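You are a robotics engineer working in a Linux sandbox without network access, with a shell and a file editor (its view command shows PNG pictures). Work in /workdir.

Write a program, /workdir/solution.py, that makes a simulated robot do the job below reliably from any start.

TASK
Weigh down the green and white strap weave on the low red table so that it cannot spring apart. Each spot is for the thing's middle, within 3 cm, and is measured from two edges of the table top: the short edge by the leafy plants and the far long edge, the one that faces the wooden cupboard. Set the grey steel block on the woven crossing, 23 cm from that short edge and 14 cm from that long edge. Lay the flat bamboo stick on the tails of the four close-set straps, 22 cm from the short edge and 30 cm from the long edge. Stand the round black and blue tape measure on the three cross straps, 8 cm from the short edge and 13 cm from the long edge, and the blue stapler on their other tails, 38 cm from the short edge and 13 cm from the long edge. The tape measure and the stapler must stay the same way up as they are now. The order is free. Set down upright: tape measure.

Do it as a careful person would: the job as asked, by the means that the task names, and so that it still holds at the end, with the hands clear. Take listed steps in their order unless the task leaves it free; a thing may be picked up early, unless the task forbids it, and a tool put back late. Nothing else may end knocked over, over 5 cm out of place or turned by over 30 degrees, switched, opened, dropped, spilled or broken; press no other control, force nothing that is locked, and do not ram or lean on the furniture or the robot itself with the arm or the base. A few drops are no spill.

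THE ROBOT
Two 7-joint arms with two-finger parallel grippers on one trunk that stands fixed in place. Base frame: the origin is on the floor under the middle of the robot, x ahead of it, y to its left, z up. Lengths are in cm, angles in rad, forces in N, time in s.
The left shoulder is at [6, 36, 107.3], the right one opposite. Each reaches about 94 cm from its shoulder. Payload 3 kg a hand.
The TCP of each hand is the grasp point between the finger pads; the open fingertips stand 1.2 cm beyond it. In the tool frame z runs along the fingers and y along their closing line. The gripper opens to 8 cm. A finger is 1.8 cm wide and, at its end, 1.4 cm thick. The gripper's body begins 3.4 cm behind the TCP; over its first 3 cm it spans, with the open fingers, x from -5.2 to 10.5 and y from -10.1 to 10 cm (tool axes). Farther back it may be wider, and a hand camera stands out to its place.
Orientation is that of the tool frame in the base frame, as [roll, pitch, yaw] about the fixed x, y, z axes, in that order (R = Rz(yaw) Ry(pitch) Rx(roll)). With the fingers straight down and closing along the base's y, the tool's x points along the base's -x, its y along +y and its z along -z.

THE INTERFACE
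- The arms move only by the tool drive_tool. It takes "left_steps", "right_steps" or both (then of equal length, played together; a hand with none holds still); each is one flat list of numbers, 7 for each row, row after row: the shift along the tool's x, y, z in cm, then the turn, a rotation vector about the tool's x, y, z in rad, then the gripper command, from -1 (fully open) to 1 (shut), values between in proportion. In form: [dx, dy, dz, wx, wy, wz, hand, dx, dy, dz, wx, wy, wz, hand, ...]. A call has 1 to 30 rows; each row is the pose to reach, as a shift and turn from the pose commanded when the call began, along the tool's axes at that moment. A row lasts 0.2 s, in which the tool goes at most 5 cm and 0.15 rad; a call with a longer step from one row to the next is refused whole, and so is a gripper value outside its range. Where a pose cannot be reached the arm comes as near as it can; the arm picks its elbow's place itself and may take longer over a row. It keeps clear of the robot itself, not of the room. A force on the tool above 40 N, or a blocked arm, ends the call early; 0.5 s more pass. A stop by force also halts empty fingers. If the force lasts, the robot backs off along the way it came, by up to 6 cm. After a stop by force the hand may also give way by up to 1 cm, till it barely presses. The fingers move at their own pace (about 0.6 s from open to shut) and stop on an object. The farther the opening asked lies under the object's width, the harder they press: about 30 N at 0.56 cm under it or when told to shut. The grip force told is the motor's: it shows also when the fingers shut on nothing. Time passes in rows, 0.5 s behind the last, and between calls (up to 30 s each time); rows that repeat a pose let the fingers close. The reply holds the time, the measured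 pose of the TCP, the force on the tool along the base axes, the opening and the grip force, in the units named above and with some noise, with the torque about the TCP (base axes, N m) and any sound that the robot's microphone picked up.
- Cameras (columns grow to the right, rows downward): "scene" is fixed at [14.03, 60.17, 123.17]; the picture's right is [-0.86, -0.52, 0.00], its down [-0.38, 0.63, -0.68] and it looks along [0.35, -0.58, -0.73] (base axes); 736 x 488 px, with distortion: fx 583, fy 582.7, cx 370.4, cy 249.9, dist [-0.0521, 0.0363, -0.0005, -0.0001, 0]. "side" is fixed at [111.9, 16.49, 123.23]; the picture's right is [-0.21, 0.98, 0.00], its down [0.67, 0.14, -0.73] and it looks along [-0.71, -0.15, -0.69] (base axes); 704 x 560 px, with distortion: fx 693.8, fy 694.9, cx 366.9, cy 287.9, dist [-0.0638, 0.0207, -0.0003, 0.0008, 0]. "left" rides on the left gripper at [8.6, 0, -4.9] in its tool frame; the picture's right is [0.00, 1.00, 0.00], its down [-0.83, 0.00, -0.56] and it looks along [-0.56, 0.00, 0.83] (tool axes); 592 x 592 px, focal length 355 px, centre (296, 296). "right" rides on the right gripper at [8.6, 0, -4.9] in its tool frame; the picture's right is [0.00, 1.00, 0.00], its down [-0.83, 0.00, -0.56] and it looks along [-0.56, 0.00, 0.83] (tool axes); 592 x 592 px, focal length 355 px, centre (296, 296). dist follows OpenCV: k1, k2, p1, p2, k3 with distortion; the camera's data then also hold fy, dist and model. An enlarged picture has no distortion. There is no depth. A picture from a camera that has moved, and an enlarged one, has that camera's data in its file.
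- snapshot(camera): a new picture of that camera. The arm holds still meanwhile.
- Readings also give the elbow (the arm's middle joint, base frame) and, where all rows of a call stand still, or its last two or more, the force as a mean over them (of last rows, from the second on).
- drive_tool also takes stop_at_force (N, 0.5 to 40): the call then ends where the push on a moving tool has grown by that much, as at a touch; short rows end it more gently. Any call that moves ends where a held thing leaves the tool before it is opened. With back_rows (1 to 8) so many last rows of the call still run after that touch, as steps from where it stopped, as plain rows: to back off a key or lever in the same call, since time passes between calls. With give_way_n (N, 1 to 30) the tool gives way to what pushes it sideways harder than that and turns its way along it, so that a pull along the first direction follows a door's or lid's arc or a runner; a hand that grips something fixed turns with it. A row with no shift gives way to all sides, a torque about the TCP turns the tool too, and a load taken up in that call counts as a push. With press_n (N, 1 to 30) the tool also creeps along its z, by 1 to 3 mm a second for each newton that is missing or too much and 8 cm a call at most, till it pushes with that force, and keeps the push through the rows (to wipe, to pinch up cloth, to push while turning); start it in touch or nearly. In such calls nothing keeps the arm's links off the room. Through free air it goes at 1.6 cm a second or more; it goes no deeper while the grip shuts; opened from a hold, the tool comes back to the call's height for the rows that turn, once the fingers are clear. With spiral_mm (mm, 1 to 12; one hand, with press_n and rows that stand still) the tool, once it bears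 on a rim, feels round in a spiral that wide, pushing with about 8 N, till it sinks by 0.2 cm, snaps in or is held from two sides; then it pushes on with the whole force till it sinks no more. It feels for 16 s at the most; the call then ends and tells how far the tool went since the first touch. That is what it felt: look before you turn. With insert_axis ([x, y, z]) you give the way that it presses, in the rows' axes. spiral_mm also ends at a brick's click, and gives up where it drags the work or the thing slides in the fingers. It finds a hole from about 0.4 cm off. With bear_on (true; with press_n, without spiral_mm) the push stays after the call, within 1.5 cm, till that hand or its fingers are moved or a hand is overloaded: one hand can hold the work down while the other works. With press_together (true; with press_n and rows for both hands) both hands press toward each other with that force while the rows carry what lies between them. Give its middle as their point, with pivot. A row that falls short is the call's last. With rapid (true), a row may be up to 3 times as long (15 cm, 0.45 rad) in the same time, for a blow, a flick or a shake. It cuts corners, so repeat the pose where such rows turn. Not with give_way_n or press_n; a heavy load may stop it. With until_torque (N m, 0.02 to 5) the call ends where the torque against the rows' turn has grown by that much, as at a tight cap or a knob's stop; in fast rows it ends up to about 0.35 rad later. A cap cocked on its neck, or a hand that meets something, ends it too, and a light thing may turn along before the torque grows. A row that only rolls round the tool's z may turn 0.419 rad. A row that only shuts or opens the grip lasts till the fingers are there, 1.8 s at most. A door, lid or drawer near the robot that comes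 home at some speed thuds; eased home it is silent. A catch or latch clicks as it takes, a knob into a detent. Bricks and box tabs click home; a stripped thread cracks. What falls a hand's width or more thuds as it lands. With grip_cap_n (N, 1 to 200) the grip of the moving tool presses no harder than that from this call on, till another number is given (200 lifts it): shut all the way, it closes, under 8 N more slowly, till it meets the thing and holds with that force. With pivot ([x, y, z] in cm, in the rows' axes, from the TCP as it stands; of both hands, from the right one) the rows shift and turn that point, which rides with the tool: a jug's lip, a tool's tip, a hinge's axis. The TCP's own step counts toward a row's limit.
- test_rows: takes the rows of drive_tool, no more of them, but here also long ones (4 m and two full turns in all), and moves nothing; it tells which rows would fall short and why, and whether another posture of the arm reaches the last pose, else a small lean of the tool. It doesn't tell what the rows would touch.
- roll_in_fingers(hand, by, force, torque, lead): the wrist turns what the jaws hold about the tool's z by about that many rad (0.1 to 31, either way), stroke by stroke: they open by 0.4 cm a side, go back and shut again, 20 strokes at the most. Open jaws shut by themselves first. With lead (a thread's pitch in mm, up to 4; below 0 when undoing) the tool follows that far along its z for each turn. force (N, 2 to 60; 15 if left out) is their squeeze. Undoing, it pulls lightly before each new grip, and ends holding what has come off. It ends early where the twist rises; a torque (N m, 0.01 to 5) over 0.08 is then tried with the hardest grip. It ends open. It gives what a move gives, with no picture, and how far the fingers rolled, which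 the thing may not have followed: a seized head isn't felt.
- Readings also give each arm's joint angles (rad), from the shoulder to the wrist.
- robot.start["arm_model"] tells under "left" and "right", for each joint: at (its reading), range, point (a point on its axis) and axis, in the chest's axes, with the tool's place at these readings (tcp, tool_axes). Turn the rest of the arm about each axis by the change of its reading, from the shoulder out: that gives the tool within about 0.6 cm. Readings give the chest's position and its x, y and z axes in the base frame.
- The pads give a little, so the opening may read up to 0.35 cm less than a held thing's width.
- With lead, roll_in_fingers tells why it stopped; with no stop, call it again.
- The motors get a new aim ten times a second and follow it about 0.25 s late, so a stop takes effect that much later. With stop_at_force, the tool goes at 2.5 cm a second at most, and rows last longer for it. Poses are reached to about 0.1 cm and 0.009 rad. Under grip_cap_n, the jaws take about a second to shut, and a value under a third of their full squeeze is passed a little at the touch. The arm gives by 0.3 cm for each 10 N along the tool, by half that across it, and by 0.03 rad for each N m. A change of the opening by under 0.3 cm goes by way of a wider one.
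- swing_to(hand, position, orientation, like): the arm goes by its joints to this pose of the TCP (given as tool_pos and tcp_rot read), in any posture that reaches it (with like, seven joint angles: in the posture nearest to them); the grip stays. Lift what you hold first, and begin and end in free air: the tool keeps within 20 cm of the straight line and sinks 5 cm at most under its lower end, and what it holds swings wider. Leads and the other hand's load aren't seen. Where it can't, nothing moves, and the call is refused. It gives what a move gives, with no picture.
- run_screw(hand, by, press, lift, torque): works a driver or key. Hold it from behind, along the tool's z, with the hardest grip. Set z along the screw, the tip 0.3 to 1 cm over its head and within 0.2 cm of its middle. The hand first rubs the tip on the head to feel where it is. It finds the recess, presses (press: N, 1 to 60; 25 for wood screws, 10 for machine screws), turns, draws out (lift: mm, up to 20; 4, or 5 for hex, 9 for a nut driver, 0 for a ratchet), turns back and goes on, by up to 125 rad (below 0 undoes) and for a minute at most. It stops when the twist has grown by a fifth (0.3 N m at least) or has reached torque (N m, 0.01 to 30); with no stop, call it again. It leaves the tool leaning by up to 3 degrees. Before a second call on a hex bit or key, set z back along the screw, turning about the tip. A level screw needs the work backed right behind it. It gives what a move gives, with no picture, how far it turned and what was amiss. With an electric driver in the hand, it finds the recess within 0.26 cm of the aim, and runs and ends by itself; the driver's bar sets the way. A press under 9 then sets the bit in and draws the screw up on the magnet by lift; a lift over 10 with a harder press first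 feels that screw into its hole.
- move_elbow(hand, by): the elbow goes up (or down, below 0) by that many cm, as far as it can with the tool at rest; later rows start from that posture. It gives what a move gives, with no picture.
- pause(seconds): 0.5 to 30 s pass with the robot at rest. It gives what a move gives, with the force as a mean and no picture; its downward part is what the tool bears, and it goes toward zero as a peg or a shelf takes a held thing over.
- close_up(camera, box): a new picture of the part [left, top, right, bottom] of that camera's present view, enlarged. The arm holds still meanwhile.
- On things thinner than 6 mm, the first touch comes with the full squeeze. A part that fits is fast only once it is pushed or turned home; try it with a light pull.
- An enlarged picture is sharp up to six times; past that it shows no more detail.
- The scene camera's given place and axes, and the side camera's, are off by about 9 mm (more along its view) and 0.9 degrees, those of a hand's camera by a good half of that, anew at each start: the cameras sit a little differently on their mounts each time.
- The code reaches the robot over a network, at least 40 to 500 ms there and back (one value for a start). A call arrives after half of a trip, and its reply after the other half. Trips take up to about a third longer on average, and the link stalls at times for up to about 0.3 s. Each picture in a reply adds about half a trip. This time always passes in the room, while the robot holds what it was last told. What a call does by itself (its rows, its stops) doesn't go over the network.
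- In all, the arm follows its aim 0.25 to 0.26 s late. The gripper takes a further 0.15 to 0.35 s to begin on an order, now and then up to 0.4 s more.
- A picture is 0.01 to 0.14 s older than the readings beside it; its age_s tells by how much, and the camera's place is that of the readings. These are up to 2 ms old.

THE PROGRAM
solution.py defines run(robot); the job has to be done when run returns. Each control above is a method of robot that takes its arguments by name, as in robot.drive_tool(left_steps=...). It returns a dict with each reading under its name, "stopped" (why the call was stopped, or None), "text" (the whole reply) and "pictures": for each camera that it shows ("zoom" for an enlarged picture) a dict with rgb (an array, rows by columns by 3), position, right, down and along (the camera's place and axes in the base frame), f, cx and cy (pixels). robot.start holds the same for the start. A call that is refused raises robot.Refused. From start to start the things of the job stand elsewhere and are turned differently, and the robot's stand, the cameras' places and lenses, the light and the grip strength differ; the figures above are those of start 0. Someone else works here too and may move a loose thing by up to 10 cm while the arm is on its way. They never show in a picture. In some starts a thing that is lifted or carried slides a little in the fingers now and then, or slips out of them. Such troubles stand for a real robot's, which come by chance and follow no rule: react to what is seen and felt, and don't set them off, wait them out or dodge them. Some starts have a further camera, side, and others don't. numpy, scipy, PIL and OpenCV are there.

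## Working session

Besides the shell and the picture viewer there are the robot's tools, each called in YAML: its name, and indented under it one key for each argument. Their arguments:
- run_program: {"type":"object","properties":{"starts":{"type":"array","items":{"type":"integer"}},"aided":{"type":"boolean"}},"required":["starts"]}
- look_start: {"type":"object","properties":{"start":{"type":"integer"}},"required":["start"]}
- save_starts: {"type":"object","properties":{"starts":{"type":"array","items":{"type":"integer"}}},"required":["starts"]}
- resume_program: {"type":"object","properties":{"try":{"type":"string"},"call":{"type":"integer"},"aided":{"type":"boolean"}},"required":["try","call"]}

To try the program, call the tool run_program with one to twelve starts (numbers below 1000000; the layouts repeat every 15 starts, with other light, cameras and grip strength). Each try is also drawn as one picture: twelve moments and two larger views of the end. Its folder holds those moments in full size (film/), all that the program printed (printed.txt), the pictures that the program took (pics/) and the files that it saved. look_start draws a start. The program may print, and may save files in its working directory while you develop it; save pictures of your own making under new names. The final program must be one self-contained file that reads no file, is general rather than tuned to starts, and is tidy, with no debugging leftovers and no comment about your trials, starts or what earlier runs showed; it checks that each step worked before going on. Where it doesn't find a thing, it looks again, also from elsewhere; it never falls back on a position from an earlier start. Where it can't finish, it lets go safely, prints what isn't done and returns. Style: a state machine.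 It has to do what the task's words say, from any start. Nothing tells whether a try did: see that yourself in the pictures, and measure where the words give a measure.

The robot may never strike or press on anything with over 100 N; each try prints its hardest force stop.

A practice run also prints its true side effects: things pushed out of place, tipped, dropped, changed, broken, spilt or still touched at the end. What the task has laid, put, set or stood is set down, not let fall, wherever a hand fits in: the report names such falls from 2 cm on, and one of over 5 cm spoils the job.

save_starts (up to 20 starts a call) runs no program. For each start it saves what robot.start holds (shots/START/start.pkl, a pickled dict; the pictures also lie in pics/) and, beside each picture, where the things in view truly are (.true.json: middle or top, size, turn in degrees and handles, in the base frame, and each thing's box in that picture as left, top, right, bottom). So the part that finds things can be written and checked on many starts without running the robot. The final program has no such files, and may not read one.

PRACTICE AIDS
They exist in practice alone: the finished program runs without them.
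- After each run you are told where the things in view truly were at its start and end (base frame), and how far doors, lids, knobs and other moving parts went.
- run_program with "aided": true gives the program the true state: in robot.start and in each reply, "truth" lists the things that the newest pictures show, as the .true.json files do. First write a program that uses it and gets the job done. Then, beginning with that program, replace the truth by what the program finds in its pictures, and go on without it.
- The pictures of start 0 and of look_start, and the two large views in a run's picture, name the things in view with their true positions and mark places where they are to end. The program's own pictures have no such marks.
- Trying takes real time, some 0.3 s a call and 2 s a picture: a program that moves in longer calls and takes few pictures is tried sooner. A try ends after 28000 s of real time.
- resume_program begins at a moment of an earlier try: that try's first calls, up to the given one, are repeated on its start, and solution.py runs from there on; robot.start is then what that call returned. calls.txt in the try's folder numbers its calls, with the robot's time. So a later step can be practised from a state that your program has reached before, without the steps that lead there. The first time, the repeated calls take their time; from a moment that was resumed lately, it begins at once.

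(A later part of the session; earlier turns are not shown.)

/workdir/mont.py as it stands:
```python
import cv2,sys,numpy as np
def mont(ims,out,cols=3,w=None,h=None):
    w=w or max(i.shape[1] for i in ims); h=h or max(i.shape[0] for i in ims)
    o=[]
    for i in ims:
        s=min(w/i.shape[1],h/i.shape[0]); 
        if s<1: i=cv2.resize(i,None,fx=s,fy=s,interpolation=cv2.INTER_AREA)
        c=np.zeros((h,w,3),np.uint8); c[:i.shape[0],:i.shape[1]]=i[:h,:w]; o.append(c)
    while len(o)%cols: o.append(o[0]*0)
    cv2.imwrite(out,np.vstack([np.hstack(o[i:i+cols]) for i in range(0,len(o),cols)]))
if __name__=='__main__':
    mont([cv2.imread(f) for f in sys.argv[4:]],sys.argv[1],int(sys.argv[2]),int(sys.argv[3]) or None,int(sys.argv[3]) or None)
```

run_program:
  starts: [30,31,32,33,34,35,36,37]
  aided: true

```text
start 30: the program ran to its end; ended at 27 s after 24 calls; force stops 0; side effects: none; picture: runs/005_start30/film.png
truly, at the start (base frame, cm): steel weight middle [59.6, 31.8, 53.2], turned 90.0 degrees; red table top top [55.0, 5.0, 52.0], turned 88.0 degrees; bamboo packing stick middle [34.3, -17.5, 52.4], turned 90.0 degrees; tape measure middle [48.5, 11.3, 55.4], turned 90.0 degrees; stapler middle [37.7, 28.0, 53.6], turned 90.0 degrees; far cross strap on the red table middle [61.8, -8.8, 52.2]; second long strap on the red table middle [58.7, -5.8, 52.1]; first long strap on the red table middle [62.6, -6.9, 52.1]; spare strap on the red table middle [49.5, 14.7, 52.1]; stapler arm middle [37.7, 28.2, 56.1], turned to -0.0 degrees (shut 0.0, open 9.0); middle cross strap on the red table middle [64.8, -5.7, 52.1]; third long strap on the red table middle [64.2, -3.3, 52.6]; fourth long strap on the red table middle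 [61.1, -1.5, 52.1]; near cross strap on the red table middle [68.0, -2.9, 52.3]; low table middle [55.0, 5.0, 26.0], turned 88.0 degrees
truly, at the end (base frame, cm): steel weight middle [59.6, 31.8, 53.2], turned 90.0 degrees; red table top top [55.0, 5.0, 52.0], turned 88.0 degrees; bamboo packing stick middle [34.3, -17.5, 52.4], turned 90.0 degrees; tape measure middle [48.5, 11.3, 55.4], turned 90.0 degrees; stapler middle [37.7, 28.0, 53.6], turned 90.0 degrees; stapler arm middle [37.7, 28.2, 56.1], turned to -0.0 degrees (shut 0.0, open 9.0); spare strap on the red table middle [49.5, 14.7, 52.1]; low table middle [55.0, 5.0, 26.0], turned 88.0 degrees; fourth long strap on the red table middle [61.1, -1.5, 52.1]; third long strap on the red table middle [64.2, -3.3, 52.6]; near cross strap on the red table middle [68.0, -2.9, 52.3]; second long strap on the red table middle [58.7, -5.8, 52.1]; middle cross strap on the red table middle [64.8, -5.7, 52.1]; first long strap on the red table middle [62.6, -6.9, 52.1]; far cross strap on the red table middle [61.8, -8.8, 52.2]
truly, parts that move: stapler arm turns from 0 (shut) to 9 (open) degrees: -0 at the start, -0 to -0 on the way, -0 at the end
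go left [50 20 88] err [ 0.05  0.02 -0.06] 0.006 None [0.269, 0.241, 0.047, 2.257, 0.11, 0.977, 0.239] [-1.0, -0.4, -1.3] []
go right [ 50 -20  88] err [-0.04  0.06  0.02] 0.001 None [0.288, 0.237, 0.03, 2.257, 0.119, 0.984, 0.234] [0.1, 0.7, 0.0] []
go left [52 24 86] err [-0.06 -0.05  0.06] 0.004 None [0.202, 0.206, 0.098, 2.409, -0.447, 0.658, -0.897] [-0.4, -0.6, -0.5] []
go right [ 52 -24  86] err [ 0.07 -0.07 -0.04] 0.005 None [0.22, 0.208, 0.079, 2.41, -0.45, 0.648, -0.901] [0.9, 0.5, 0.0] []
go left [38 38 90] err [-0.09  0.06  0.02] 0.005 None [0.045, -0.356, -0.136, 2.971, -0.094, 0.525, -1.566] [0.0, 0.9, 0.6] []
go right [ 34.3 -17.5  70. ] err [-0.11  0.03 -0.08] 0.003 None [0.641, 0.569, -0.199, 2.719, -0.677, -0.171, -0.429] [0.1, 0.1, 0.1] []
go right [ 34.3 -17.5  63. ] err [ 0.18 -0.06  0.08] 0.006 None [0.717, 0.845, -0.243, 2.583, -0.611, -0.328, -0.433] [-0.6, -0.6, 0.2] []
go right [ 34.3 -17.5  70. ] err [-0.06  0.05 -0.02] 0.008 None [0.654, 0.567, -0.209, 2.723, -0.667, -0.178, -0.428] [-0.1, 0.3, 0.1] []
go right [48.5 11.3 70. ] err [-0.17  0.21  0.17] 0.008 None [0.571, 0.915, 0.267, 1.756, -0.417, 0.531, -0.468] [-0.5, -0.1, -0.6] []
go right [48.5 11.3 63. ] err [ 0.13 -0.01 -0.07] 0.003 None [0.611, 1.093, 0.216, 1.637, -0.445, 0.459, -0.456] [0.0, -0.5, 0.6] []
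go right [48.5 11.3 70. ] err [-0.11 -0.09 -0.04] 0.006 None [0.576, 0.913, 0.257, 1.768, -0.426, 0.513, -0.459] [-0.4, 0.4, -0.1] []
go right [ 38 -38  90] err [0.15 0.05 0.1 ] 0.005 None [-0.208, -0.353, 0.18, 2.96, 0.124, 0.534, -1.719] [0.0, -0.6, -0.1] []
go left [37.7 28.  70. ] err [-0.09  0.03 -0.12] 0.006 None [0.202, 0.553, 0.082, 2.791, 0.192, -0.201, -1.489] [0.3, -1.1, -0.1] []
go left [37.7 28.  63. ] err [0.   0.   0.08] 0.006 None [0.194, 0.827, 0.075, 2.653, 0.159, -0.344, -1.478] [0.4, 0.7, 0.2] []
go left [37.7 28.  70. ] err [ 0.04 -0.09  0.05] 0.003 None [0.227, 0.548, 0.061, 2.791, 0.173, -0.199, -1.461] [-0.1, -0.2, 0.0] []
go left [59.6 31.8 70. ] err [ 0.08  0.05 -0.06] 0.006 None [0.145, 0.724, -0.051, 2.152, 0.117, 0.274, -1.578] [-0.5, 0.4, 0.2] []
go left [59.6 31.8 63. ] err [ 0.05 -0.02 -0.04] 0.008 None [0.124, 0.916, -0.028, 2.046, 0.112, 0.178, -1.567] [0.2, -0.4, 0.4] []
go left [59.6 31.8 70. ] err [-0.04 -0.03  0.01] 0.003 None [0.131, 0.719, -0.038, 2.162, 0.089, 0.26, -1.557] [1.2, 0.3, -1.4] []

start 31: the program ran to its end; ended at 27 s after 24 calls; force stops 0; side effects: none; picture: runs/005_start31/film.png
truly, at the start (base frame, cm): steel weight middle [47.9, 8.2, 53.3], turned 90.0 degrees; red table top top [55.0, -5.0, 52.0], turned 88.0 degrees; bamboo packing stick middle [44.0, -28.0, 52.4], turned 90.0 degrees; tape measure middle [53.1, 3.6, 55.4], turned 90.0 degrees; stapler middle [38.8, 15.8, 53.6], turned 90.0 degrees; far cross strap on the red table middle [61.8, -18.8, 52.2]; spare strap on the red table middle [49.5, 4.7, 52.1]; first long strap on the red table middle [62.6, -16.9, 52.1]; second long strap on the red table middle [58.7, -15.8, 52.1]; middle cross strap on the red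 table middle [64.8, -15.7, 52.1]; third long strap on the red table middle [64.2, -13.3, 52.6]; stapler arm middle [38.8, 16.0, 56.1], turned to -0.0 degrees (shut 0.0, open 9.0); near cross strap on the red table middle [68.0, -12.9, 52.3]; fourth long strap on the red table middle [61.1, -11.5, 52.1]; low table middle [55.0, -5.0, 26.0], turned 88.0 degrees
truly, at the end (base frame, cm): steel weight middle [47.9, 8.2, 53.3], turned 90.0 degrees; red table top top [55.0, -5.0, 52.0], turned 88.0 degrees; bamboo packing stick middle [44.0, -28.0, 52.4], turned 90.0 degrees; tape measure middle [53.1, 3.6, 55.4], turned 90.0 degrees; stapler middle [38.8, 15.8, 53.6], turned 90.0 degrees; stapler arm middle [38.8, 16.0, 56.1], turned to -0.0 degrees (shut 0.0, open 9.0); spare strap on the red table middle [49.5, 4.7, 52.1]; low table middle [55.0, -5.0, 26.0], turned 88.0 degrees; fourth long strap on the red table middle [61.1, -11.5, 52.1]; second long strap on the red table middle [58.7, -15.8, 52.1]; third long strap on the red table middle [64.2, -13.3, 52.6]; near cross strap on the red table middle [68.0, -12.9, 52.3]; first long strap on the red table middle [62.6, -16.9, 52.1]; middle cross strap on the red table middle [64.8, -15.7, 52.1]; far cross strap on the red table middle [61.8, -18.8, 52.2]
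truly, parts that move: stapler arm turns from 0 (shut) to 9 (open) degrees: -0 at the start, -0 to -0 on the way, -0 at the end
go left [50 20 88] err [-0.06  0.01 -0.08] 0.004 None [0.265, 0.237, 0.051, 2.26, 0.113, 0.976, 0.239] [0.2, -0.1, 0.3] []
go right [ 50 -20  88] err [ 0.   -0.06  0.07] 0.007 None [0.208, 0.236, 0.108, 2.26, 0.091, 0.976, 0.255] [0.7, 0.1, 0.1] []
go left [52 24 86] err [ 0.02 -0.1   0.17] 0.004 None [0.201, 0.206, 0.101, 2.407, -0.449, 0.663, -0.897] [0.0, 0.5, -0.4] []
go right [ 52 -24  86] err [-0.1   0.   -0.16] 0.011 None [0.141, 0.213, 0.157, 2.41, -0.464, 0.654, -0.894] [-0.6, 0.2, 0.9] []
go left [38 38 90] err [ 0.07  0.11 -0.07] 0.006 None [0.047, -0.347, -0.14, 2.965, -0.086, 0.522, -1.578] [-0.1, -1.0, 0.0] []
go right [ 44. -28.  70.] err [0.11 0.02 0.03] 0.005 None [0.11, 0.578, -0.035, 2.585, -0.646, -0.024, -0.841] [-0.8, -0.4, 0.8] []
go right [ 44. -28.  63.] err [-0.07 -0.03  0.05] 0.007 None [0.225, 0.827, -0.136, 2.461, -0.634, -0.182, -0.812] [0.1, 0.2, 0.9] []
go right [ 44. -28.  70.] err [ 0.02  0.07 -0.11] 0.006 None [0.115, 0.581, -0.04, 2.583, -0.665, -0.03, -0.831] [0.0, 0.6, 0.1] []
go right [53.1  3.6 70. ] err [ 0.03 -0.05  0.01] 0.007 None [0.442, 0.873, 0.239, 1.845, -0.415, 0.476, -0.593] [0.4, 0.0, 0.7] []
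go right [53.1  3.6 63. ] err [0.02 0.08 0.08] 0.007 None [0.475, 1.047, 0.199, 1.733, -0.442, 0.401, -0.59] [0.1, 0.4, -0.3] []
go right [53.1  3.6 70. ] err [ 0.   -0.11  0.01] 0.006 None [0.435, 0.873, 0.246, 1.847, -0.419, 0.478, -0.602] [0.6, -0.3, 0.4] []
go right [ 38 -38  90] err [-0.2   0.09 -0.21] 0.007 None [-0.264, -0.358, 0.251, 2.974, 0.182, 0.52, -1.752] [0.6, -0.7, 0.3] []
go left [38.8 15.8 70. ] err [-0.1  -0.04  0.  ] 0.004 None [0.555, 0.565, 0.005, 2.641, 0.033, -0.063, -1.04] [0.5, 1.0, -0.2] []
go left [38.8 15.8 63. ] err [ 0.01 -0.09  0.06] 0.006 None [0.56, 0.813, 0.0, 2.512, 0.019, -0.183, -1.037] [-0.9, 0.4, 0.4] []
go left [38.8 15.8 70. ] err [ 0.07  0.12 -0.13] 0.005 None [0.545, 0.569, 0.005, 2.637, 0.007, -0.063, -1.026] [0.5, 0.6, -0.7] []
go left [47.9  8.2 70. ] err [-0.01 -0.12  0.03] 0.008 None [0.593, 0.674, -0.005, 2.274, -0.002, 0.201, -0.984] [-0.5, -0.1, 0.6] []
go left [47.9  8.2 63. ] err [-0.03  0.01  0.07] 0.009 None [0.597, 0.876, -0.002, 2.173, 0.056, 0.086, -1.028] [-0.4, -0.3, 0.2] []
go left [47.9  8.2 70. ] err [-0.09  0.07 -0.1 ] 0.005 None [0.611, 0.674, -0.017, 2.283, 0.04, 0.182, -1.011] [-1.0, 0.7, -1.3] []

start 32: the program ran to its end; ended at 31 s after 24 calls; force stops 0; side effects: none; picture: runs/005_start32/film.png
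truly, at the start (base frame, cm): steel weight middle [57.8, 11.0, 53.3], turned 90.0 degrees; red table top top [60.0, 0.0, 52.0], turned 88.0 degrees; bamboo packing stick middle [40.2, -22.0, 52.4], turned 90.0 degrees; tape measure middle [45.7, 3.7, 55.4], turned 90.0 degrees; stapler middle [52.3, 11.5, 53.7], turned 90.0 degrees; stapler arm middle [52.3, 11.7, 56.2], turned to -0.0 degrees (shut 0.0, open 9.0); far cross strap on the red table middle [66.8, -13.8, 52.2]; spare strap on the red table middle [54.5, 9.7, 52.1]; second long strap on the red table middle [63.7, -10.8, 52.1]; first long strap on the red table middle [67.6, -11.9, 52.1]; middle cross strap on the red table middle [69.8, -10.7, 52.1]; third long strap on the red table middle [69.2, -8.3, 52.6]; fourth long strap on the red table middle [66.1, -6.5, 52.1]; near cross strap on the red table middle [73.0, -7.9, 52.3]; low table middle [60.0, 0.0, 26.0], turned 88.0 degrees
truly, at the end (base frame, cm): steel weight middle [57.8, 11.0, 53.3], turned 90.0 degrees; red table top top [60.0, 0.0, 52.0], turned 88.0 degrees; bamboo packing stick middle [40.2, -22.0, 52.4], turned 90.0 degrees; tape measure middle [45.7, 3.7, 55.4], turned 90.0 degrees; stapler middle [52.3, 11.5, 53.7], turned 90.0 degrees; stapler arm middle [52.3, 11.7, 56.2], turned to -0.0 degrees (shut 0.0, open 9.0); spare strap on the red table middle [54.5, 9.7, 52.1]; low table middle [60.0, 0.0, 26.0], turned 88.0 degrees; fourth long strap on the red table middle [66.1, -6.5, 52.1]; third long strap on the red table middle [69.2, -8.3, 52.6]; second long strap on the red table middle [63.7, -10.8, 52.1]; near cross strap on the red table middle [73.0, -7.9, 52.3]; middle cross strap on the red table middle [69.8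, -10.7, 52.1]; first long strap on the red table middle [67.6, -11.9, 52.1]; far cross strap on the red table middle [66.8, -13.8, 52.2]
truly, parts that move: stapler arm turns from 0 (shut) to 9 (open) degrees: -0 at the start, -0 to -0 on the way, -0 at the end
go left [50 20 88] err [ 0.01 -0.03 -0.07] 0.003 None [0.23, 0.239, 0.086, 2.258, 0.103, 0.977, 0.246] [1.3, 0.3, -0.1] []
go right [ 50 -20  88] err [-0.16 -0.03  0.12] 0.002 None [0.262, 0.232, 0.056, 2.262, 0.11, 0.983, 0.241] [0.3, -0.2, -0.9] []
go left [52 24 86] err [ 0.01 -0.1   0.09] 0.007 None [0.168, 0.209, 0.134, 2.407, -0.461, 0.66, -0.894] [-0.1, 0.1, 0.4] []
go right [ 52 -24  86] err [ 0.18 -0.01 -0.16] 0.007 None [0.195, 0.218, 0.103, 2.4, -0.457, 0.658, -0.895] [-0.5, 1.2, 0.3] []
go left [38 38 90] err [-0.02 -0.2   0.05] 0.003 None [0.026, -0.354, -0.103, 2.967, -0.073, 0.529, -1.578] [0.2, 0.0, 0.1] []
go right [ 40.2 -22.   70. ] err [0.15 0.08 0.05] 0.005 None [0.349, 0.567, -0.093, 2.639, -0.637, -0.082, -0.661] [-0.2, 0.6, -0.4] []
go right [ 40.2 -22.   63. ] err [ 0.05 -0.09  0.06] 0.004 None [0.457, 0.829, -0.178, 2.512, -0.602, -0.232, -0.648] [0.9, -1.3, -0.3] []
go right [ 40.2 -22.   70. ] err [-0.21  0.   -0.04] 0.004 None [0.36, 0.571, -0.105, 2.646, -0.646, -0.093, -0.651] [-0.4, 0.1, 0.3] []
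go right [45.7  3.7 70. ] err [-0.11  0.19 -0.1 ] 0.007 None [0.531, 0.78, 0.209, 2.054, -0.426, 0.346, -0.489] [-0.4, -0.1, 0.2] []
go right [45.7  3.7 63. ] err [ 0.08 -0.22  0.1 ] 0.003 None [0.585, 0.955, 0.141, 1.948, -0.459, 0.269, -0.463] [0.6, -0.1, -0.5] []
go right [45.7  3.7 70. ] err [ 0.08  0.06 -0.02] 0.004 None [0.534, 0.777, 0.204, 2.053, -0.433, 0.353, -0.483] [-0.2, 0.4, 0.3] []
go right [ 38 -38  90] err [-0.24  0.15 -0.07] 0.004 None [-0.239, -0.361, 0.222, 2.972, 0.159, 0.531, -1.735] [-0.2, 0.9, 0.8] []
go left [52.3 11.5 70. ] err [0.04 0.33 0.07] 0.004 None [0.443, 0.698, 0.024, 2.211, -0.08, 0.236, -1.03] [0.0, 0.5, 0.4] []
go left [52.3 11.5 63. ] err [ 0.08 -0.11 -0.03] 0.005 None [0.464, 0.902, 0.014, 2.093, -0.045, 0.145, -1.052] [-1.0, -0.2, 0.5] []
go left [52.3 11.5 70. ] err [-0.15 -0.1   0.01] 0.002 None [0.464, 0.698, 0.017, 2.211, -0.056, 0.23, -1.04] [0.3, 0.8, -0.4] []
go left [57.8 11.  70. ] err [-0.03 -0.02  0.04] 0.003 None [0.414, 0.775, 0.03, 2.021, -0.063, 0.347, -1.079] [0.2, 0.0, 0.0] []
go left [57.8 11.  63. ] err [ 0.15  0.08 -0.07] 0.002 None [0.417, 0.967, 0.023, 1.906, -0.077, 0.271, -1.068] [0.6, -0.4, -0.1] []
go left [57.8 11.  70. ] err [-0.07 -0.07  0.09] 0.004 None [0.424, 0.773, 0.023, 2.026, -0.052, 0.34, -1.082] [0.5, 0.6, 0.0] []

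start 33: the program ran to its end; ended at 31 s after 24 calls; force stops 0; side effects: none; picture: runs/005_start33/film.png
truly, at the start (base frame, cm): steel weight middle [49.8, 25.6, 53.2], turned 90.0 degrees; red table top top [50.0, 0.0, 52.0], turned 88.0 degrees; bamboo packing stick middle [31.1, -9.0, 52.4], turned 90.0 degrees; tape measure middle [47.1, 13.0, 55.4], turned 90.0 degrees; stapler middle [35.3, 17.9, 53.6], turned 90.0 degrees; second long strap on the red table middle [53.7, -10.8, 52.1]; far cross strap on the red table middle [56.8, -13.8, 52.2]; first long strap on the red table middle [57.6, -11.9, 52.1]; middle cross strap on the red table middle [59.8, -10.7, 52.1]; third long strap on the red table middle [59.2, -8.3, 52.6]; fourth long strap on the red table middle [56.1, -6.5, 52.1]; near cross strap on the red table middle [63.0, -7.9, 52.3]; spare strap on the red table middle [44.5, 9.7, 52.1]; stapler arm middle [35.3, 18.1, 56.1], turned to -0.0 degrees (shut 0.0, open 9.0); low table middle [50.0, 0.0, 26.0], turned 88.0 degrees
truly, at the end (base frame, cm): steel weight middle [49.8, 25.6, 53.2], turned 90.0 degrees; red table top top [50.0, 0.0, 52.0], turned 88.0 degrees; bamboo packing stick middle [31.1, -9.0, 52.4], turned 90.0 degrees; tape measure middle [47.1, 13.0, 55.4], turned 90.0 degrees; stapler middle [35.3, 17.9, 53.6], turned 90.0 degrees; stapler arm middle [35.3, 18.1, 56.1], turned to -0.0 degrees (shut 0.0, open 9.0); spare strap on the red table middle [44.5, 9.7, 52.1]; low table middle [50.0, 0.0, 26.0], turned 88.0 degrees; fourth long strap on the red table middle [56.1, -6.5, 52.1]; third long strap on the red table middle [59.2, -8.3, 52.6]; near cross strap on the red table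 middle [63.0, -7.9, 52.3]; second long strap on the red table middle [53.7, -10.8, 52.1]; middle cross strap on the red table middle [59.8, -10.7, 52.1]; first long strap on the red table middle [57.6, -11.9, 52.1]; far cross strap on the red table middle [56.8, -13.8, 52.2]
truly, parts that move: stapler arm turns from 0 (shut) to 9 (open) degrees: -0 at the start, -0 to -0 on the way, -0 at the end
go left [50 20 88] err [-0.05  0.   -0.14] 0.004 None [0.283, 0.239, 0.035, 2.258, 0.115, 0.977, 0.236] [-0.2, -1.0, 0.0] []
go right [ 50 -20  88] err [ 0.01 -0.09  0.02] 0.004 None [0.269, 0.237, 0.045, 2.257, 0.113, 0.981, 0.237] [-0.6, 0.0, -0.7] []
go left [52 24 86] err [0.03 0.   0.16] 0.004 None [0.215, 0.206, 0.086, 2.407, -0.445, 0.661, -0.901] [0.4, 0.2, 0.4] []
go right [ 52 -24  86] err [-0.01  0.03 -0.08] 0.007 None [0.206, 0.209, 0.096, 2.409, -0.456, 0.654, -0.897] [0.1, -0.4, -0.3] []
go left [38 38 90] err [ 0.13 -0.13 -0.11] 0.006 None [0.058, -0.347, -0.143, 2.967, -0.096, 0.517, -1.557] [-0.2, -0.4, 0.6] []
go right [31.1 -9.  70. ] err [-0.01  0.12  0.01] 0.003 None [0.784, 0.571, -0.098, 2.639, -0.668, -0.087, -0.206] [0.3, 0.0, 0.5] []
go right [31.1 -9.  63. ] err [0.09 0.07 0.13] 0.006 None [0.887, 0.826, -0.176, 2.51, -0.623, -0.229, -0.19] [-0.2, 0.0, 0.2] []
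go right [31.1 -9.  70. ] err [-0.01 -0.05  0.03] 0.007 None [0.78, 0.569, -0.101, 2.642, -0.67, -0.091, -0.211] [-0.3, 0.0, 0.0] []
go right [47.1 13.  70. ] err [-0.03  0.01 -0.21] 0.012 None [0.614, 0.93, 0.258, 1.731, -0.412, 0.545, -0.435] [0.3, -0.5, 0.2] []
go right [47.1 13.  63. ] err [ 0.01 -0.04  0.01] 0.007 None [0.648, 1.094, 0.216, 1.628, -0.442, 0.461, -0.429] [1.0, -0.9, -0.6] []
go right [47.1 13.  70. ] err [0.03 0.01 0.01] 0.006 None [0.613, 0.922, 0.257, 1.745, -0.417, 0.522, -0.431] [-0.2, -0.1, -0.4] []
go right [ 38 -38  90] err [-0.06  0.09  0.14] 0.002 None [-0.236, -0.363, 0.216, 2.965, 0.148, 0.538, -1.733] [0.4, 0.2, 0.8] []
go left [35.3 17.9 70. ] err [-0.37  0.14 -0.01] 0.005 None [0.531, 0.55, 0.045, 2.758, 0.113, -0.166, -1.114] [0.2, -0.6, 0.1] []
go left [35.3 17.9 63. ] err [0.13 0.08 0.11] 0.005 None [0.536, 0.817, 0.033, 2.613, 0.096, -0.288, -1.108] [0.3, -0.6, -0.5] []
go left [35.3 17.9 70. ] err [-0.05 -0.05 -0.01] 0.004 None [0.555, 0.552, 0.024, 2.749, 0.101, -0.162, -1.094] [-0.9, 0.5, -0.3] []
go left [49.8 25.6 70. ] err [-0.01 -0.06  0.  ] 0.006 None [0.213, 0.616, 0.009, 2.443, -0.058, 0.089, -1.29] [0.4, 0.1, 0.8] []
go left [49.8 25.6 63. ] err [ 0.02 -0.03  0.01] 0.004 None [0.218, 0.838, 0.0, 2.328, -0.07, -0.026, -1.278] [0.3, 0.1, -1.2] []
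go left [49.8 25.6 70. ] err [ 0.04  0.1  -0.21] 0.004 None [0.218, 0.621, 0.007, 2.445, -0.023, 0.073, -1.321] [-0.1, 0.3, -0.2] []

start 34: the program ran to its end; ended at 34 s after 24 calls; force stops 0; side effects: none; picture: runs/005_start34/film.png
truly, at the start (base frame, cm): steel weight middle [54.7, 21.5, 53.2], turned 90.0 degrees; red table top top [55.0, -5.0, 52.0], turned 88.0 degrees; bamboo packing stick middle [35.6, -12.8, 52.4], turned 90.0 degrees; tape measure middle [46.9, 3.7, 55.4], turned 90.0 degrees; stapler middle [56.3, 6.3, 53.7], turned 90.0 degrees; stapler arm middle [56.3, 6.5, 56.2], turned to -0.0 degrees (shut 0.0, open 9.0); spare strap on the red table middle [49.5, 4.7, 52.1]; far cross strap on the red table middle [61.8, -18.8, 52.2]; second long strap on the red table middle [58.7, -15.8, 52.1]; first long strap on the red table middle [62.6, -17.0, 52.1]; middle cross strap on the red table middle [64.8, -15.7, 52.1]; third long strap on the red table middle [64.2, -13.4, 52.6]; fourth long strap on the red table middle [61.1, -11.6, 52.1]; near cross strap on the red table middle [68.0, -12.9, 52.3]; low table middle [55.0, -5.0, 26.0], turned 88.0 degrees
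truly, at the end (base frame, cm): steel weight middle [54.7, 21.5, 53.2], turned 90.0 degrees; red table top top [55.0, -5.0, 52.0], turned 88.0 degrees; bamboo packing stick middle [35.6, -12.8, 52.4], turned 90.0 degrees; tape measure middle [46.9, 3.7, 55.4], turned 90.0 degrees; stapler middle [56.3, 6.3, 53.7], turned 90.0 degrees; stapler arm middle [56.3, 6.5, 56.2], turned to -0.0 degrees (shut 0.0, open 9.0); spare strap on the red table middle [49.5, 4.7, 52.1]; low table middle [55.0, -5.0, 26.0], turned 88.0 degrees; fourth long strap on the red table middle [61.1, -11.6, 52.1]; third long strap on the red table middle [64.2, -13.4, 52.6]; near cross strap on the red table middle [68.0, -12.9, 52.3]; second long strap on the red table middle [58.7, -15.8, 52.1]; middle cross strap on the red table middle [64.8, -15.7, 52.1]; first long strap on the red table middle [62.6, -17.0, 52.1]; far cross strap on the red table middle [61.8, -18.8, 52.2]
truly, parts that move: stapler arm turns from 0 (shut) to 9 (open) degrees: -0 at the start, -0 to -0 on the way, -0 at the end
go left [50 20 88] err [-0.08 -0.11 -0.02] 0.007 None [0.276, 0.236, 0.042, 2.262, 0.12, 0.974, 0.237] [0.0, -0.2, -0.3] []
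go right [ 50 -20  88] err [-0.11  0.03  0.05] 0.006 None [0.206, 0.239, 0.113, 2.257, 0.093, 0.986, 0.251] [0.3, 0.7, -0.1] []
go left [52 24 86] err [0.01 0.11 0.13] 0.01 None [0.208, 0.208, 0.091, 2.407, -0.447, 0.663, -0.908] [-0.3, 0.7, -0.6] []
go right [ 52 -24  86] err [0.09 0.07 0.05] 0.005 None [0.143, 0.211, 0.157, 2.405, -0.469, 0.66, -0.876] [0.0, 0.2, 0.2] []
go left [38 38 90] err [-0.05 -0.05  0.07] 0.005 None [0.056, -0.358, -0.145, 2.971, -0.096, 0.524, -1.564] [0.4, -0.2, -0.9] []
go right [ 35.6 -12.8  70. ] err [0.06 0.   0.19] 0.002 None [0.576, 0.567, -0.063, 2.613, -0.728, -0.051, -0.321] [-0.2, 0.4, 1.1] []
go right [ 35.6 -12.8  63. ] err [-0.05 -0.19 -0.03] 0.003 None [0.721, 0.834, -0.182, 2.484, -0.695, -0.216, -0.293] [0.5, 0.0, 0.6] []
go right [ 35.6 -12.8  70. ] err [0.05 0.11 0.06] 0.002 None [0.581, 0.571, -0.068, 2.611, -0.733, -0.054, -0.314] [-0.1, 0.1, -0.2] []
go right [46.9  3.7 70. ] err [ 0.06  0.16 -0.3 ] 0.007 None [0.457, 0.813, 0.265, 2.007, -0.52, 0.389, -0.435] [-0.2, -0.3, 0.1] []
go right [46.9  3.7 63. ] err [0.22 0.03 0.02] 0.004 None [0.51, 0.984, 0.199, 1.897, -0.559, 0.312, -0.417] [0.6, 0.0, 0.7] []
go right [46.9  3.7 70. ] err [-0.15 -0.24  0.  ] 0.006 None [0.461, 0.796, 0.258, 2.025, -0.529, 0.386, -0.431] [-0.6, 0.3, 0.7] []
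go right [ 38 -38  90] err [-0.15  0.13 -0.09] 0.005 None [-0.332, -0.368, 0.337, 2.967, 0.241, 0.536, -1.798] [0.3, 0.6, 0.1] []
go left [56.3  6.3 70. ] err [-0.03  0.15 -0.22] 0.006 None [0.52, 0.796, 0.009, 1.984, -0.021, 0.367, -1.021] [-0.7, 0.4, 0.8] []
go left [56.3  6.3 63. ] err [-0.17 -0.12  0.12] 0.007 None [0.517, 0.972, 0.016, 1.885, -0.033, 0.281, -1.019] [0.0, -0.2, -0.7] []
go left [56.3  6.3 70. ] err [ 0.01  0.03 -0.12] 0.005 None [0.51, 0.794, 0.019, 1.984, -0.04, 0.365, -1.007] [0.1, -0.1, 0.2] []
go left [54.7 21.5 70. ] err [-0.06  0.   -0.06] 0.004 None [0.262, 0.681, 0.019, 2.264, -0.052, 0.192, -1.244] [-1.1, -0.6, 0.5] []
go left [54.7 21.5 63. ] err [ 0.17  0.28 -0.04] 0.004 None [0.264, 0.885, 0.009, 2.145, -0.068, 0.117, -1.234] [-0.7, 0.2, -1.4] []
go left [54.7 21.5 70. ] err [-0.12 -0.15 -0.01] 0.003 None [0.258, 0.679, 0.023, 2.264, -0.075, 0.199, -1.22] [-0.5, 0.0, -0.7] []

start 35: the program ran to its end; ended at 29 s after 24 calls; force stops 0; side effects: none; picture: runs/005_start35/film.png
truly, at the start (base frame, cm): steel weight middle [49.6, 14.0, 53.2], turned 90.0 degrees; red table top top [55.0, -5.0, 52.0], turned 88.0 degrees; bamboo packing stick middle [36.8, -22.6, 52.4], turned 91.0 degrees; tape measure middle [53.4, 1.2, 55.4], turned 90.0 degrees; stapler middle [44.3, 20.9, 53.6], turned 90.0 degrees; far cross strap on the red table middle [61.8, -18.8, 52.2]; first long strap on the red table middle [62.6, -16.9, 52.1]; second long strap on the red table middle [58.7, -15.8, 52.1]; middle cross strap on the red table middle [64.8, -15.7, 52.1]; third long strap on the red table middle [64.2, -13.3, 52.6]; fourth long strap on the red table middle [61.1, -11.5, 52.1]; near cross strap on the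 red table middle [68.0, -12.9, 52.3]; stapler arm middle [44.3, 21.1, 56.1], turned to -0.0 degrees (shut 0.0, open 9.0); low table middle [55.0, -5.0, 26.0], turned 88.0 degrees; spare strap on the red table middle [49.5, 4.7, 52.1]
truly, at the end (base frame, cm): steel weight middle [49.6, 14.0, 53.2], turned 90.0 degrees; red table top top [55.0, -5.0, 52.0], turned 88.0 degrees; bamboo packing stick middle [36.8, -22.6, 52.4], turned 91.0 degrees; tape measure middle [53.4, 1.2, 55.4], turned 90.0 degrees; stapler middle [44.3, 20.9, 53.6], turned 90.0 degrees; stapler arm middle [44.3, 21.1, 56.1], turned to -0.0 degrees (shut 0.0, open 9.0); spare strap on the red table middle [49.5, 4.7, 52.1]; low table middle [55.0, -5.0, 26.0], turned 88.0 degrees; fourth long strap on the red table middle [61.1, -11.5, 52.1]; third long strap on the red table middle [64.2, -13.3, 52.6]; second long strap on the red table middle [58.7, -15.8, 52.1]; near cross strap on the red table middle [68.0, -12.9, 52.3]; middle cross strap on the red table middle [64.8, -15.7, 52.1]; first long strap on the red table middle [62.6, -16.9, 52.1]; far cross strap on the red table middle [61.8, -18.8, 52.2]
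truly, parts that move: stapler arm turns from 0 (shut) to 9 (open) degrees: -0 at the start, -0 to -0 on the way, -0 at the end
go left [50 20 88] err [ 0.   -0.01  0.06] 0.003 None [0.26, 0.237, 0.056, 2.258, 0.112, 0.979, 0.239] [0.7, 0.4, -1.4] []
go right [ 50 -20  88] err [-0.19 -0.24  0.07] 0.005 None [0.265, 0.229, 0.049, 2.269, 0.11, 0.974, 0.236] [0.9, -0.8, -1.3] []
go left [52 24 86] err [-0.07  0.07 -0.08] 0.007 None [0.192, 0.209, 0.105, 2.412, -0.449, 0.654, -0.901] [0.4, -1.2, 0.0] []
go right [ 52 -24  86] err [ 0.15  0.27 -0.1 ] 0.005 None [0.202, 0.215, 0.101, 2.402, -0.449, 0.654, -0.895] [0.2, -1.5, -0.6] []
go left [38 38 90] err [-0.04 -0.22  0.08] 0.007 None [0.047, -0.358, -0.124, 2.971, -0.098, 0.524, -1.555] [-0.2, -0.4, 0.1] []
go right [ 36.8 -22.6  70. ] err [-0.46 -0.19 -0.08] 0.003 None [0.494, 0.571, -0.225, 2.731, -0.7, -0.19, -0.579] [0.2, -1.0, 0.4] []
go right [ 36.8 -22.6  63. ] err [ 0.18 -0.09  0.16] 0.003 None [0.565, 0.843, -0.257, 2.587, -0.628, -0.326, -0.579] [-0.7, -0.4, 0.3] []
go right [ 36.8 -22.6  70. ] err [-0.02 -0.14 -0.08] 0.002 None [0.489, 0.571, -0.223, 2.723, -0.698, -0.183, -0.581] [0.4, 0.9, -0.4] []
go right [53.4  1.2 70. ] err [0.36 0.07 0.42] 0.007 None [0.372, 0.852, 0.267, 1.885, -0.452, 0.471, -0.611] [0.0, -0.4, 0.2] []
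go right [53.4  1.2 63. ] err [ 0.08  0.14 -0.08] 0.009 None [0.428, 1.033, 0.202, 1.778, -0.49, 0.37, -0.579] [0.5, 1.0, 0.3] []
go right [53.4  1.2 70. ] err [-0.15  0.04 -0.08] 0.004 None [0.386, 0.853, 0.255, 1.899, -0.464, 0.445, -0.592] [0.5, -0.2, -1.0] []
go right [ 38 -38  90] err [-0.14  0.1  -0.12] 0.002 None [-0.312, -0.363, 0.312, 2.967, 0.216, 0.532, -1.782] [-0.1, 0.3, 0.4] []
go left [44.3 20.9 70. ] err [-0.32  0.04  0.17] 0.006 None [0.386, 0.574, -0.002, 2.573, 0.024, -0.003, -1.206] [0.5, 0.6, -0.3] []
go left [44.3 20.9 63. ] err [ 0.12 -0.1  -0.1 ] 0.005 None [0.379, 0.826, 0.0, 2.435, 0.005, -0.119, -1.203] [-0.5, -0.1, 0.4] []
go left [44.3 20.9 70. ] err [-0.05  0.3   0.06] 0.006 None [0.36, 0.579, 0.007, 2.569, -0.007, -0.009, -1.194] [0.6, -1.0, -0.9] []
go left [49.6 14.  70. ] err [ 0.14 -0.29  0.07] 0.004 None [0.503, 0.658, -0.019, 2.318, 0.072, 0.168, -1.157] [0.3, -0.4, 0.2] []
go left [49.6 14.  63. ] err [ 0.22 -0.21 -0.08] 0.004 None [0.485, 0.871, -0.005, 2.203, 0.059, 0.07, -1.152] [-0.4, -0.7, -0.2] []
go left [49.6 14.  70. ] err [0.17 0.25 0.09] 0.009 None [0.482, 0.653, -0.012, 2.33, 0.047, 0.152, -1.14] [0.3, 0.4, -0.7] []

start 36: the program ran to its end; ended at 30 s after 24 calls; force stops 0; side effects: none; picture: runs/005_start36/film.png
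truly, at the start (base frame, cm): steel weight middle [57.1, 15.8, 53.3], turned 90.0 degrees; red table top top [55.0, 0.0, 52.0], turned 88.0 degrees; bamboo packing stick middle [56.3, -22.4, 52.3], turned 90.0 degrees; tape measure middle [45.8, -0.3, 55.3], turned 90.0 degrees; stapler middle [50.6, 14.0, 53.6], turned 90.0 degrees; stapler arm middle [50.6, 14.2, 56.2], turned to -0.0 degrees (shut 0.0, open 9.0); far cross strap on the red table middle [61.8, -13.8, 52.2]; spare strap on the red table middle [49.5, 9.7, 52.1]; second long strap on the red table middle [58.7, -10.8, 52.1]; first long strap on the red table middle [62.6, -11.9, 52.1]; middle cross strap on the red table middle [64.8, -10.7, 52.1]; third long strap on the red table middle [64.2, -8.3, 52.6]; fourth long strap on the red table middle [61.1, -6.5, 52.1]; near cross strap on the red table middle [68.0, -7.9, 52.3]; low table middle [55.0, 0.0, 26.0], turned 88.0 degrees
truly, at the end (base frame, cm): steel weight middle [57.1, 15.8, 53.3], turned 90.0 degrees; red table top top [55.0, 0.0, 52.0], turned 88.0 degrees; bamboo packing stick middle [56.3, -22.4, 52.3], turned 90.0 degrees; tape measure middle [45.8, -0.3, 55.3], turned 90.0 degrees; stapler middle [50.6, 14.0, 53.6], turned 90.0 degrees; stapler arm middle [50.6, 14.2, 56.2], turned to -0.0 degrees (shut 0.0, open 9.0); spare strap on the red table middle [49.5, 9.7, 52.1]; low table middle [55.0, 0.0, 26.0], turned 88.0 degrees; fourth long strap on the red table middle [61.1, -6.5, 52.1]; third long strap on the red table middle [64.2, -8.3, 52.6]; near cross strap on the red table middle [68.0, -7.9, 52.3]; second long strap on the red table middle [58.7, -10.8, 52.1]; middle cross strap on the red table middle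 [64.8, -10.7, 52.1]; first long strap on the red table middle [62.6, -11.9, 52.1]; far cross strap on the red table middle [61.8, -13.8, 52.2]
truly, parts that move: stapler arm turns from 0 (shut) to 9 (open) degrees: -0 at the start, -0 to -0 on the way, -0 at the end
go left [50 20 88] err [-0.16 -0.06 -0.02] 0.004 None [0.298, 0.236, 0.019, 2.262, 0.122, 0.977, 0.23] [-0.2, 0.3, 0.5] []
go right [ 50 -20  88] err [-0.06 -0.09  0.02] 0.006 None [0.222, 0.236, 0.093, 2.262, 0.099, 0.976, 0.243] [0.3, -0.3, -0.3] []
go left [52 24 86] err [0.16 0.02 0.09] 0.004 None [0.23, 0.208, 0.07, 2.407, -0.44, 0.653, -0.908] [-0.3, 0.4, -0.2] []
go right [ 52 -24  86] err [ 0.02  0.08 -0.05] 0.004 None [0.161, 0.213, 0.14, 2.403, -0.461, 0.663, -0.885] [-0.1, 1.0, 1.0] []
go left [38 38 90] err [ 0.   -0.07 -0.05] 0.004 None [0.07, -0.351, -0.159, 2.965, -0.11, 0.527, -1.55] [-0.1, -0.1, 0.2] []
go right [ 56.3 -22.4  70. ] err [ 0.02 -0.09 -0.06] 0.007 None [0.037, 0.716, 0.164, 2.196, -0.424, 0.267, -0.995] [0.0, -0.3, 0.9] []
go right [ 56.3 -22.4  63. ] err [-0.05  0.1   0.11] 0.007 None [0.096, 0.904, 0.098, 2.087, -0.461, 0.168, -0.965] [0.2, 0.0, -0.9] []
go right [ 56.3 -22.4  70. ] err [ 0.14 -0.12 -0.06] 0.004 None [0.031, 0.716, 0.166, 2.197, -0.436, 0.257, -0.988] [0.1, -1.4, -0.4] []
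go right [45.8 -0.3 70. ] err [-0.04  0.03 -0.07] 0.004 None [0.515, 0.731, 0.162, 2.155, -0.403, 0.283, -0.541] [0.8, -1.0, 0.1] []
go right [45.8 -0.3 63. ] err [0.06 0.06 0.04] 0.004 None [0.565, 0.922, 0.105, 2.039, -0.429, 0.202, -0.517] [-0.2, 0.6, -0.2] []
go right [45.8 -0.3 70. ] err [-0.14 -0.05 -0.11] 0.005 None [0.532, 0.728, 0.148, 2.161, -0.377, 0.274, -0.569] [-0.4, -0.3, 0.3] []
go right [ 38 -38  90] err [-0.08 -0.03  0.1 ] 0.005 None [-0.201, -0.36, 0.168, 2.967, 0.127, 0.534, -1.724] [0.0, -0.9, 0.1] []
go left [50.6 14.  70. ] err [-0.04  0.   -0.02] 0.003 None [0.466, 0.667, -0.005, 2.297, 0.005, 0.18, -1.114] [-0.4, -0.2, -0.3] []
go left [50.6 14.  63. ] err [0.06 0.03 0.13] 0.003 None [0.459, 0.871, -0.002, 2.187, -0.007, 0.084, -1.107] [0.1, -0.1, 0.3] []
go left [50.6 14.  70. ] err [-0.06  0.03 -0.1 ] 0.004 None [0.473, 0.668, -0.009, 2.3, 0.024, 0.169, -1.129] [0.4, 1.5, 0.1] []
go left [57.1 15.8 70. ] err [ 0.02 -0.04 -0.03] 0.007 None [0.372, 0.738, 0.005, 2.112, 0.003, 0.298, -1.201] [-0.3, 0.4, 0.2] []
go left [57.1 15.8 63. ] err [ 0.04 -0.02  0.  ] 0.005 None [0.37, 0.93, 0.005, 2.009, -0.009, 0.199, -1.19] [-0.8, 0.2, 0.4] []
go left [57.1 15.8 70. ] err [-0.02  0.12 -0.08] 0.004 None [0.389, 0.737, -0.012, 2.119, 0.016, 0.288, -1.206] [0.4, -0.2, 0.2] []

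start 37: the program ran to its end; ended at 34 s after 24 calls; force stops 0; side effects: none; picture: runs/005_start37/film.png
truly, at the start (base frame, cm): steel weight middle [48.3, 25.8, 53.2], turned 90.0 degrees; red table top top [45.0, 0.0, 52.0], turned 88.0 degrees; bamboo packing stick middle [45.5, -21.4, 52.4], turned 91.0 degrees; tape measure middle [31.6, 3.1, 55.4], turned 90.0 degrees; stapler middle [39.7, 15.6, 53.6], turned 90.0 degrees; far cross strap on the red table middle [51.8, -13.8, 52.2]; second long strap on the red table middle [48.6, -10.8, 52.1]; first long strap on the red table middle [52.6, -12.0, 52.1]; middle cross strap on the red table middle [54.8, -10.7, 52.1]; third long strap on the red table middle [54.2, -8.4, 52.6]; fourth long strap on the red table middle [51.1, -6.6, 52.1]; near cross strap on the red table middle [58.0, -7.9, 52.3]; stapler arm middle [39.7, 15.8, 56.1], turned to -0.0 degrees (shut 0.0, open 9.0); low table middle [45.0, 0.0, 26.0], turned 88.0 degrees; spare strap on the red table middle [39.5, 9.7, 52.1]
truly, at the end (base frame, cm): steel weight middle [48.3, 25.8, 53.2], turned 90.0 degrees; red table top top [45.0, 0.0, 52.0], turned 88.0 degrees; bamboo packing stick middle [45.5, -21.4, 52.4], turned 91.0 degrees; tape measure middle [31.6, 3.1, 55.4], turned 90.0 degrees; stapler middle [39.7, 15.6, 53.6], turned 90.0 degrees; stapler arm middle [39.7, 15.8, 56.1], turned to -0.0 degrees (shut 0.0, open 9.0); spare strap on the red table middle [39.5, 9.7, 52.1]; low table middle [45.0, 0.0, 26.0], turned 88.0 degrees; fourth long strap on the red table middle [51.1, -6.6, 52.1]; third long strap on the red table middle [54.2, -8.4, 52.6]; near cross strap on the red table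 middle [58.0, -7.9, 52.3]; second long strap on the red table middle [48.6, -10.8, 52.1]; middle cross strap on the red table middle [54.8, -10.7, 52.1]; first long strap on the red table middle [52.6, -12.0, 52.1]; far cross strap on the red table middle [51.8, -13.8, 52.2]
truly, parts that move: stapler arm turns from 0 (shut) to 9 (open) degrees: -0 at the start, -0 to -0 on the way, -0 at the end
go left [50 20 88] err [-0.17  0.01  0.04] 0.007 None [0.246, 0.232, 0.072, 2.265, 0.105, 0.976, 0.248] [0.2, 0.3, -0.2] []
go right [ 50 -20  88] err [-0.09 -0.07  0.07] 0.005 None [0.291, 0.232, 0.023, 2.262, 0.124, 0.979, 0.227] [0.2, 0.1, -0.6] []
go left [52 24 86] err [ 0.06 -0.13 -0.1 ] 0.012 None [0.178, 0.213, 0.122, 2.405, -0.45, 0.654, -0.902] [0.4, 0.1, 0.6] []
go right [ 52 -24  86] err [ 0.03  0.14 -0.08] 0.008 None [0.23, 0.213, 0.073, 2.405, -0.452, 0.658, -0.892] [0.3, 1.1, -0.2] []
go left [38 38 90] err [-0.1  -0.08  0.07] 0.009 None [0.03, -0.36, -0.11, 2.974, -0.084, 0.524, -1.566] [0.1, 0.1, 0.1] []
go right [ 45.5 -21.4  70. ] err [ 0.08 -0.05 -0.01] 0.007 None [0.208, 0.6, 0.038, 2.51, -0.506, 0.031, -0.826] [1.2, -0.8, 0.5] []
go right [ 45.5 -21.4  63. ] err [ 0.01  0.24 -0.14] 0.006 None [0.312, 0.833, -0.049, 2.379, -0.504, -0.073, -0.789] [0.0, 0.9, -0.6] []
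go right [ 45.5 -21.4  70. ] err [ 0.01 -0.07  0.  ] 0.006 None [0.223, 0.597, 0.024, 2.512, -0.517, 0.033, -0.81] [-0.1, 0.7, 0.3] []
go right [31.6  3.1 70. ] err [-0.16 -0.1   0.26] 0.006 None [0.88, 0.627, 0.058, 2.393, -0.311, 0.129, -0.335] [-0.5, -1.2, -0.4] []
go right [31.6  3.1 63. ] err [ 0.06 -0.08  0.01] 0.008 None [0.904, 0.852, 0.021, 2.267, -0.326, 0.028, -0.332] [-0.2, 0.1, -0.3] []
go right [31.6  3.1 70. ] err [-0.11 -0.02 -0.14] 0.008 None [0.867, 0.641, 0.063, 2.388, -0.325, 0.113, -0.333] [0.1, 0.5, 0.2] []
go right [ 38 -38  90] err [-0.19  0.21  0.42] 0.003 None [-0.047, -0.374, -0.01, 2.972, -0.003, 0.541, -1.623] [0.0, 0.4, 0.1] []
go left [39.7 15.6 70. ] err [-0.22  0.09  0.03] 0.003 None [0.546, 0.567, -0.009, 2.62, -0.044, -0.044, -0.988] [-0.2, 0.4, 0.6] []
go left [39.7 15.6 63. ] err [ 0.05 -0.03  0.02] 0.005 None [0.536, 0.817, -0.007, 2.487, -0.058, -0.164, -0.984] [-0.2, 0.0, -0.2] []
go left [39.7 15.6 70. ] err [ 0.04 -0.05 -0.28] 0.003 None [0.541, 0.581, -0.009, 2.608, -0.065, -0.049, -0.972] [0.0, 0.5, -1.0] []
go left [48.3 25.8 70. ] err [0.16 0.06 0.12] 0.002 None [0.192, 0.599, 0.014, 2.487, -0.141, 0.056, -1.229] [0.0, -0.2, -0.4] []
go left [48.3 25.8 63. ] err [ 0.02  0.03 -0.05] 0.003 None [0.222, 0.831, -0.014, 2.37, -0.148, -0.061, -1.211] [-0.6, -0.9, 0.9] []
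go left [48.3 25.8 70. ] err [ 0.03  0.03 -0.07] 0.003 None [0.194, 0.604, 0.01, 2.489, -0.162, 0.047, -1.208] [0.4, -0.3, -0.2] []
```

```bash
cd /workdir; python3 - <<'E'
import cv2,pickle,numpy as np
from mont import mont
ims=[]
for s in (31,32,35,37):
    sh=pickle.load(open(f'runs/005_start{s}/shots.pkl','rb'))
    for i in (2,3,4,6,9):
        c,r,_=sh[i]; ims.append(r['pictures'][c]['rgb'][:,:,::-1])
    print({k:v for k,v in r['pictures'][c].items() if k in('f','cx','cy','dist')})
mont(ims,'my/a.png',5,400,400)
E
```

```text
{'f': 355.2, 'cx': 296.0, 'cy': 296.0}
{'f': 355.2, 'cx': 296.0, 'cy': 296.0}
{'f': 355.2, 'cx': 296.0, 'cy': 296.0}
{'f': 355.2, 'cx': 296.0, 'cy': 296.0}
```

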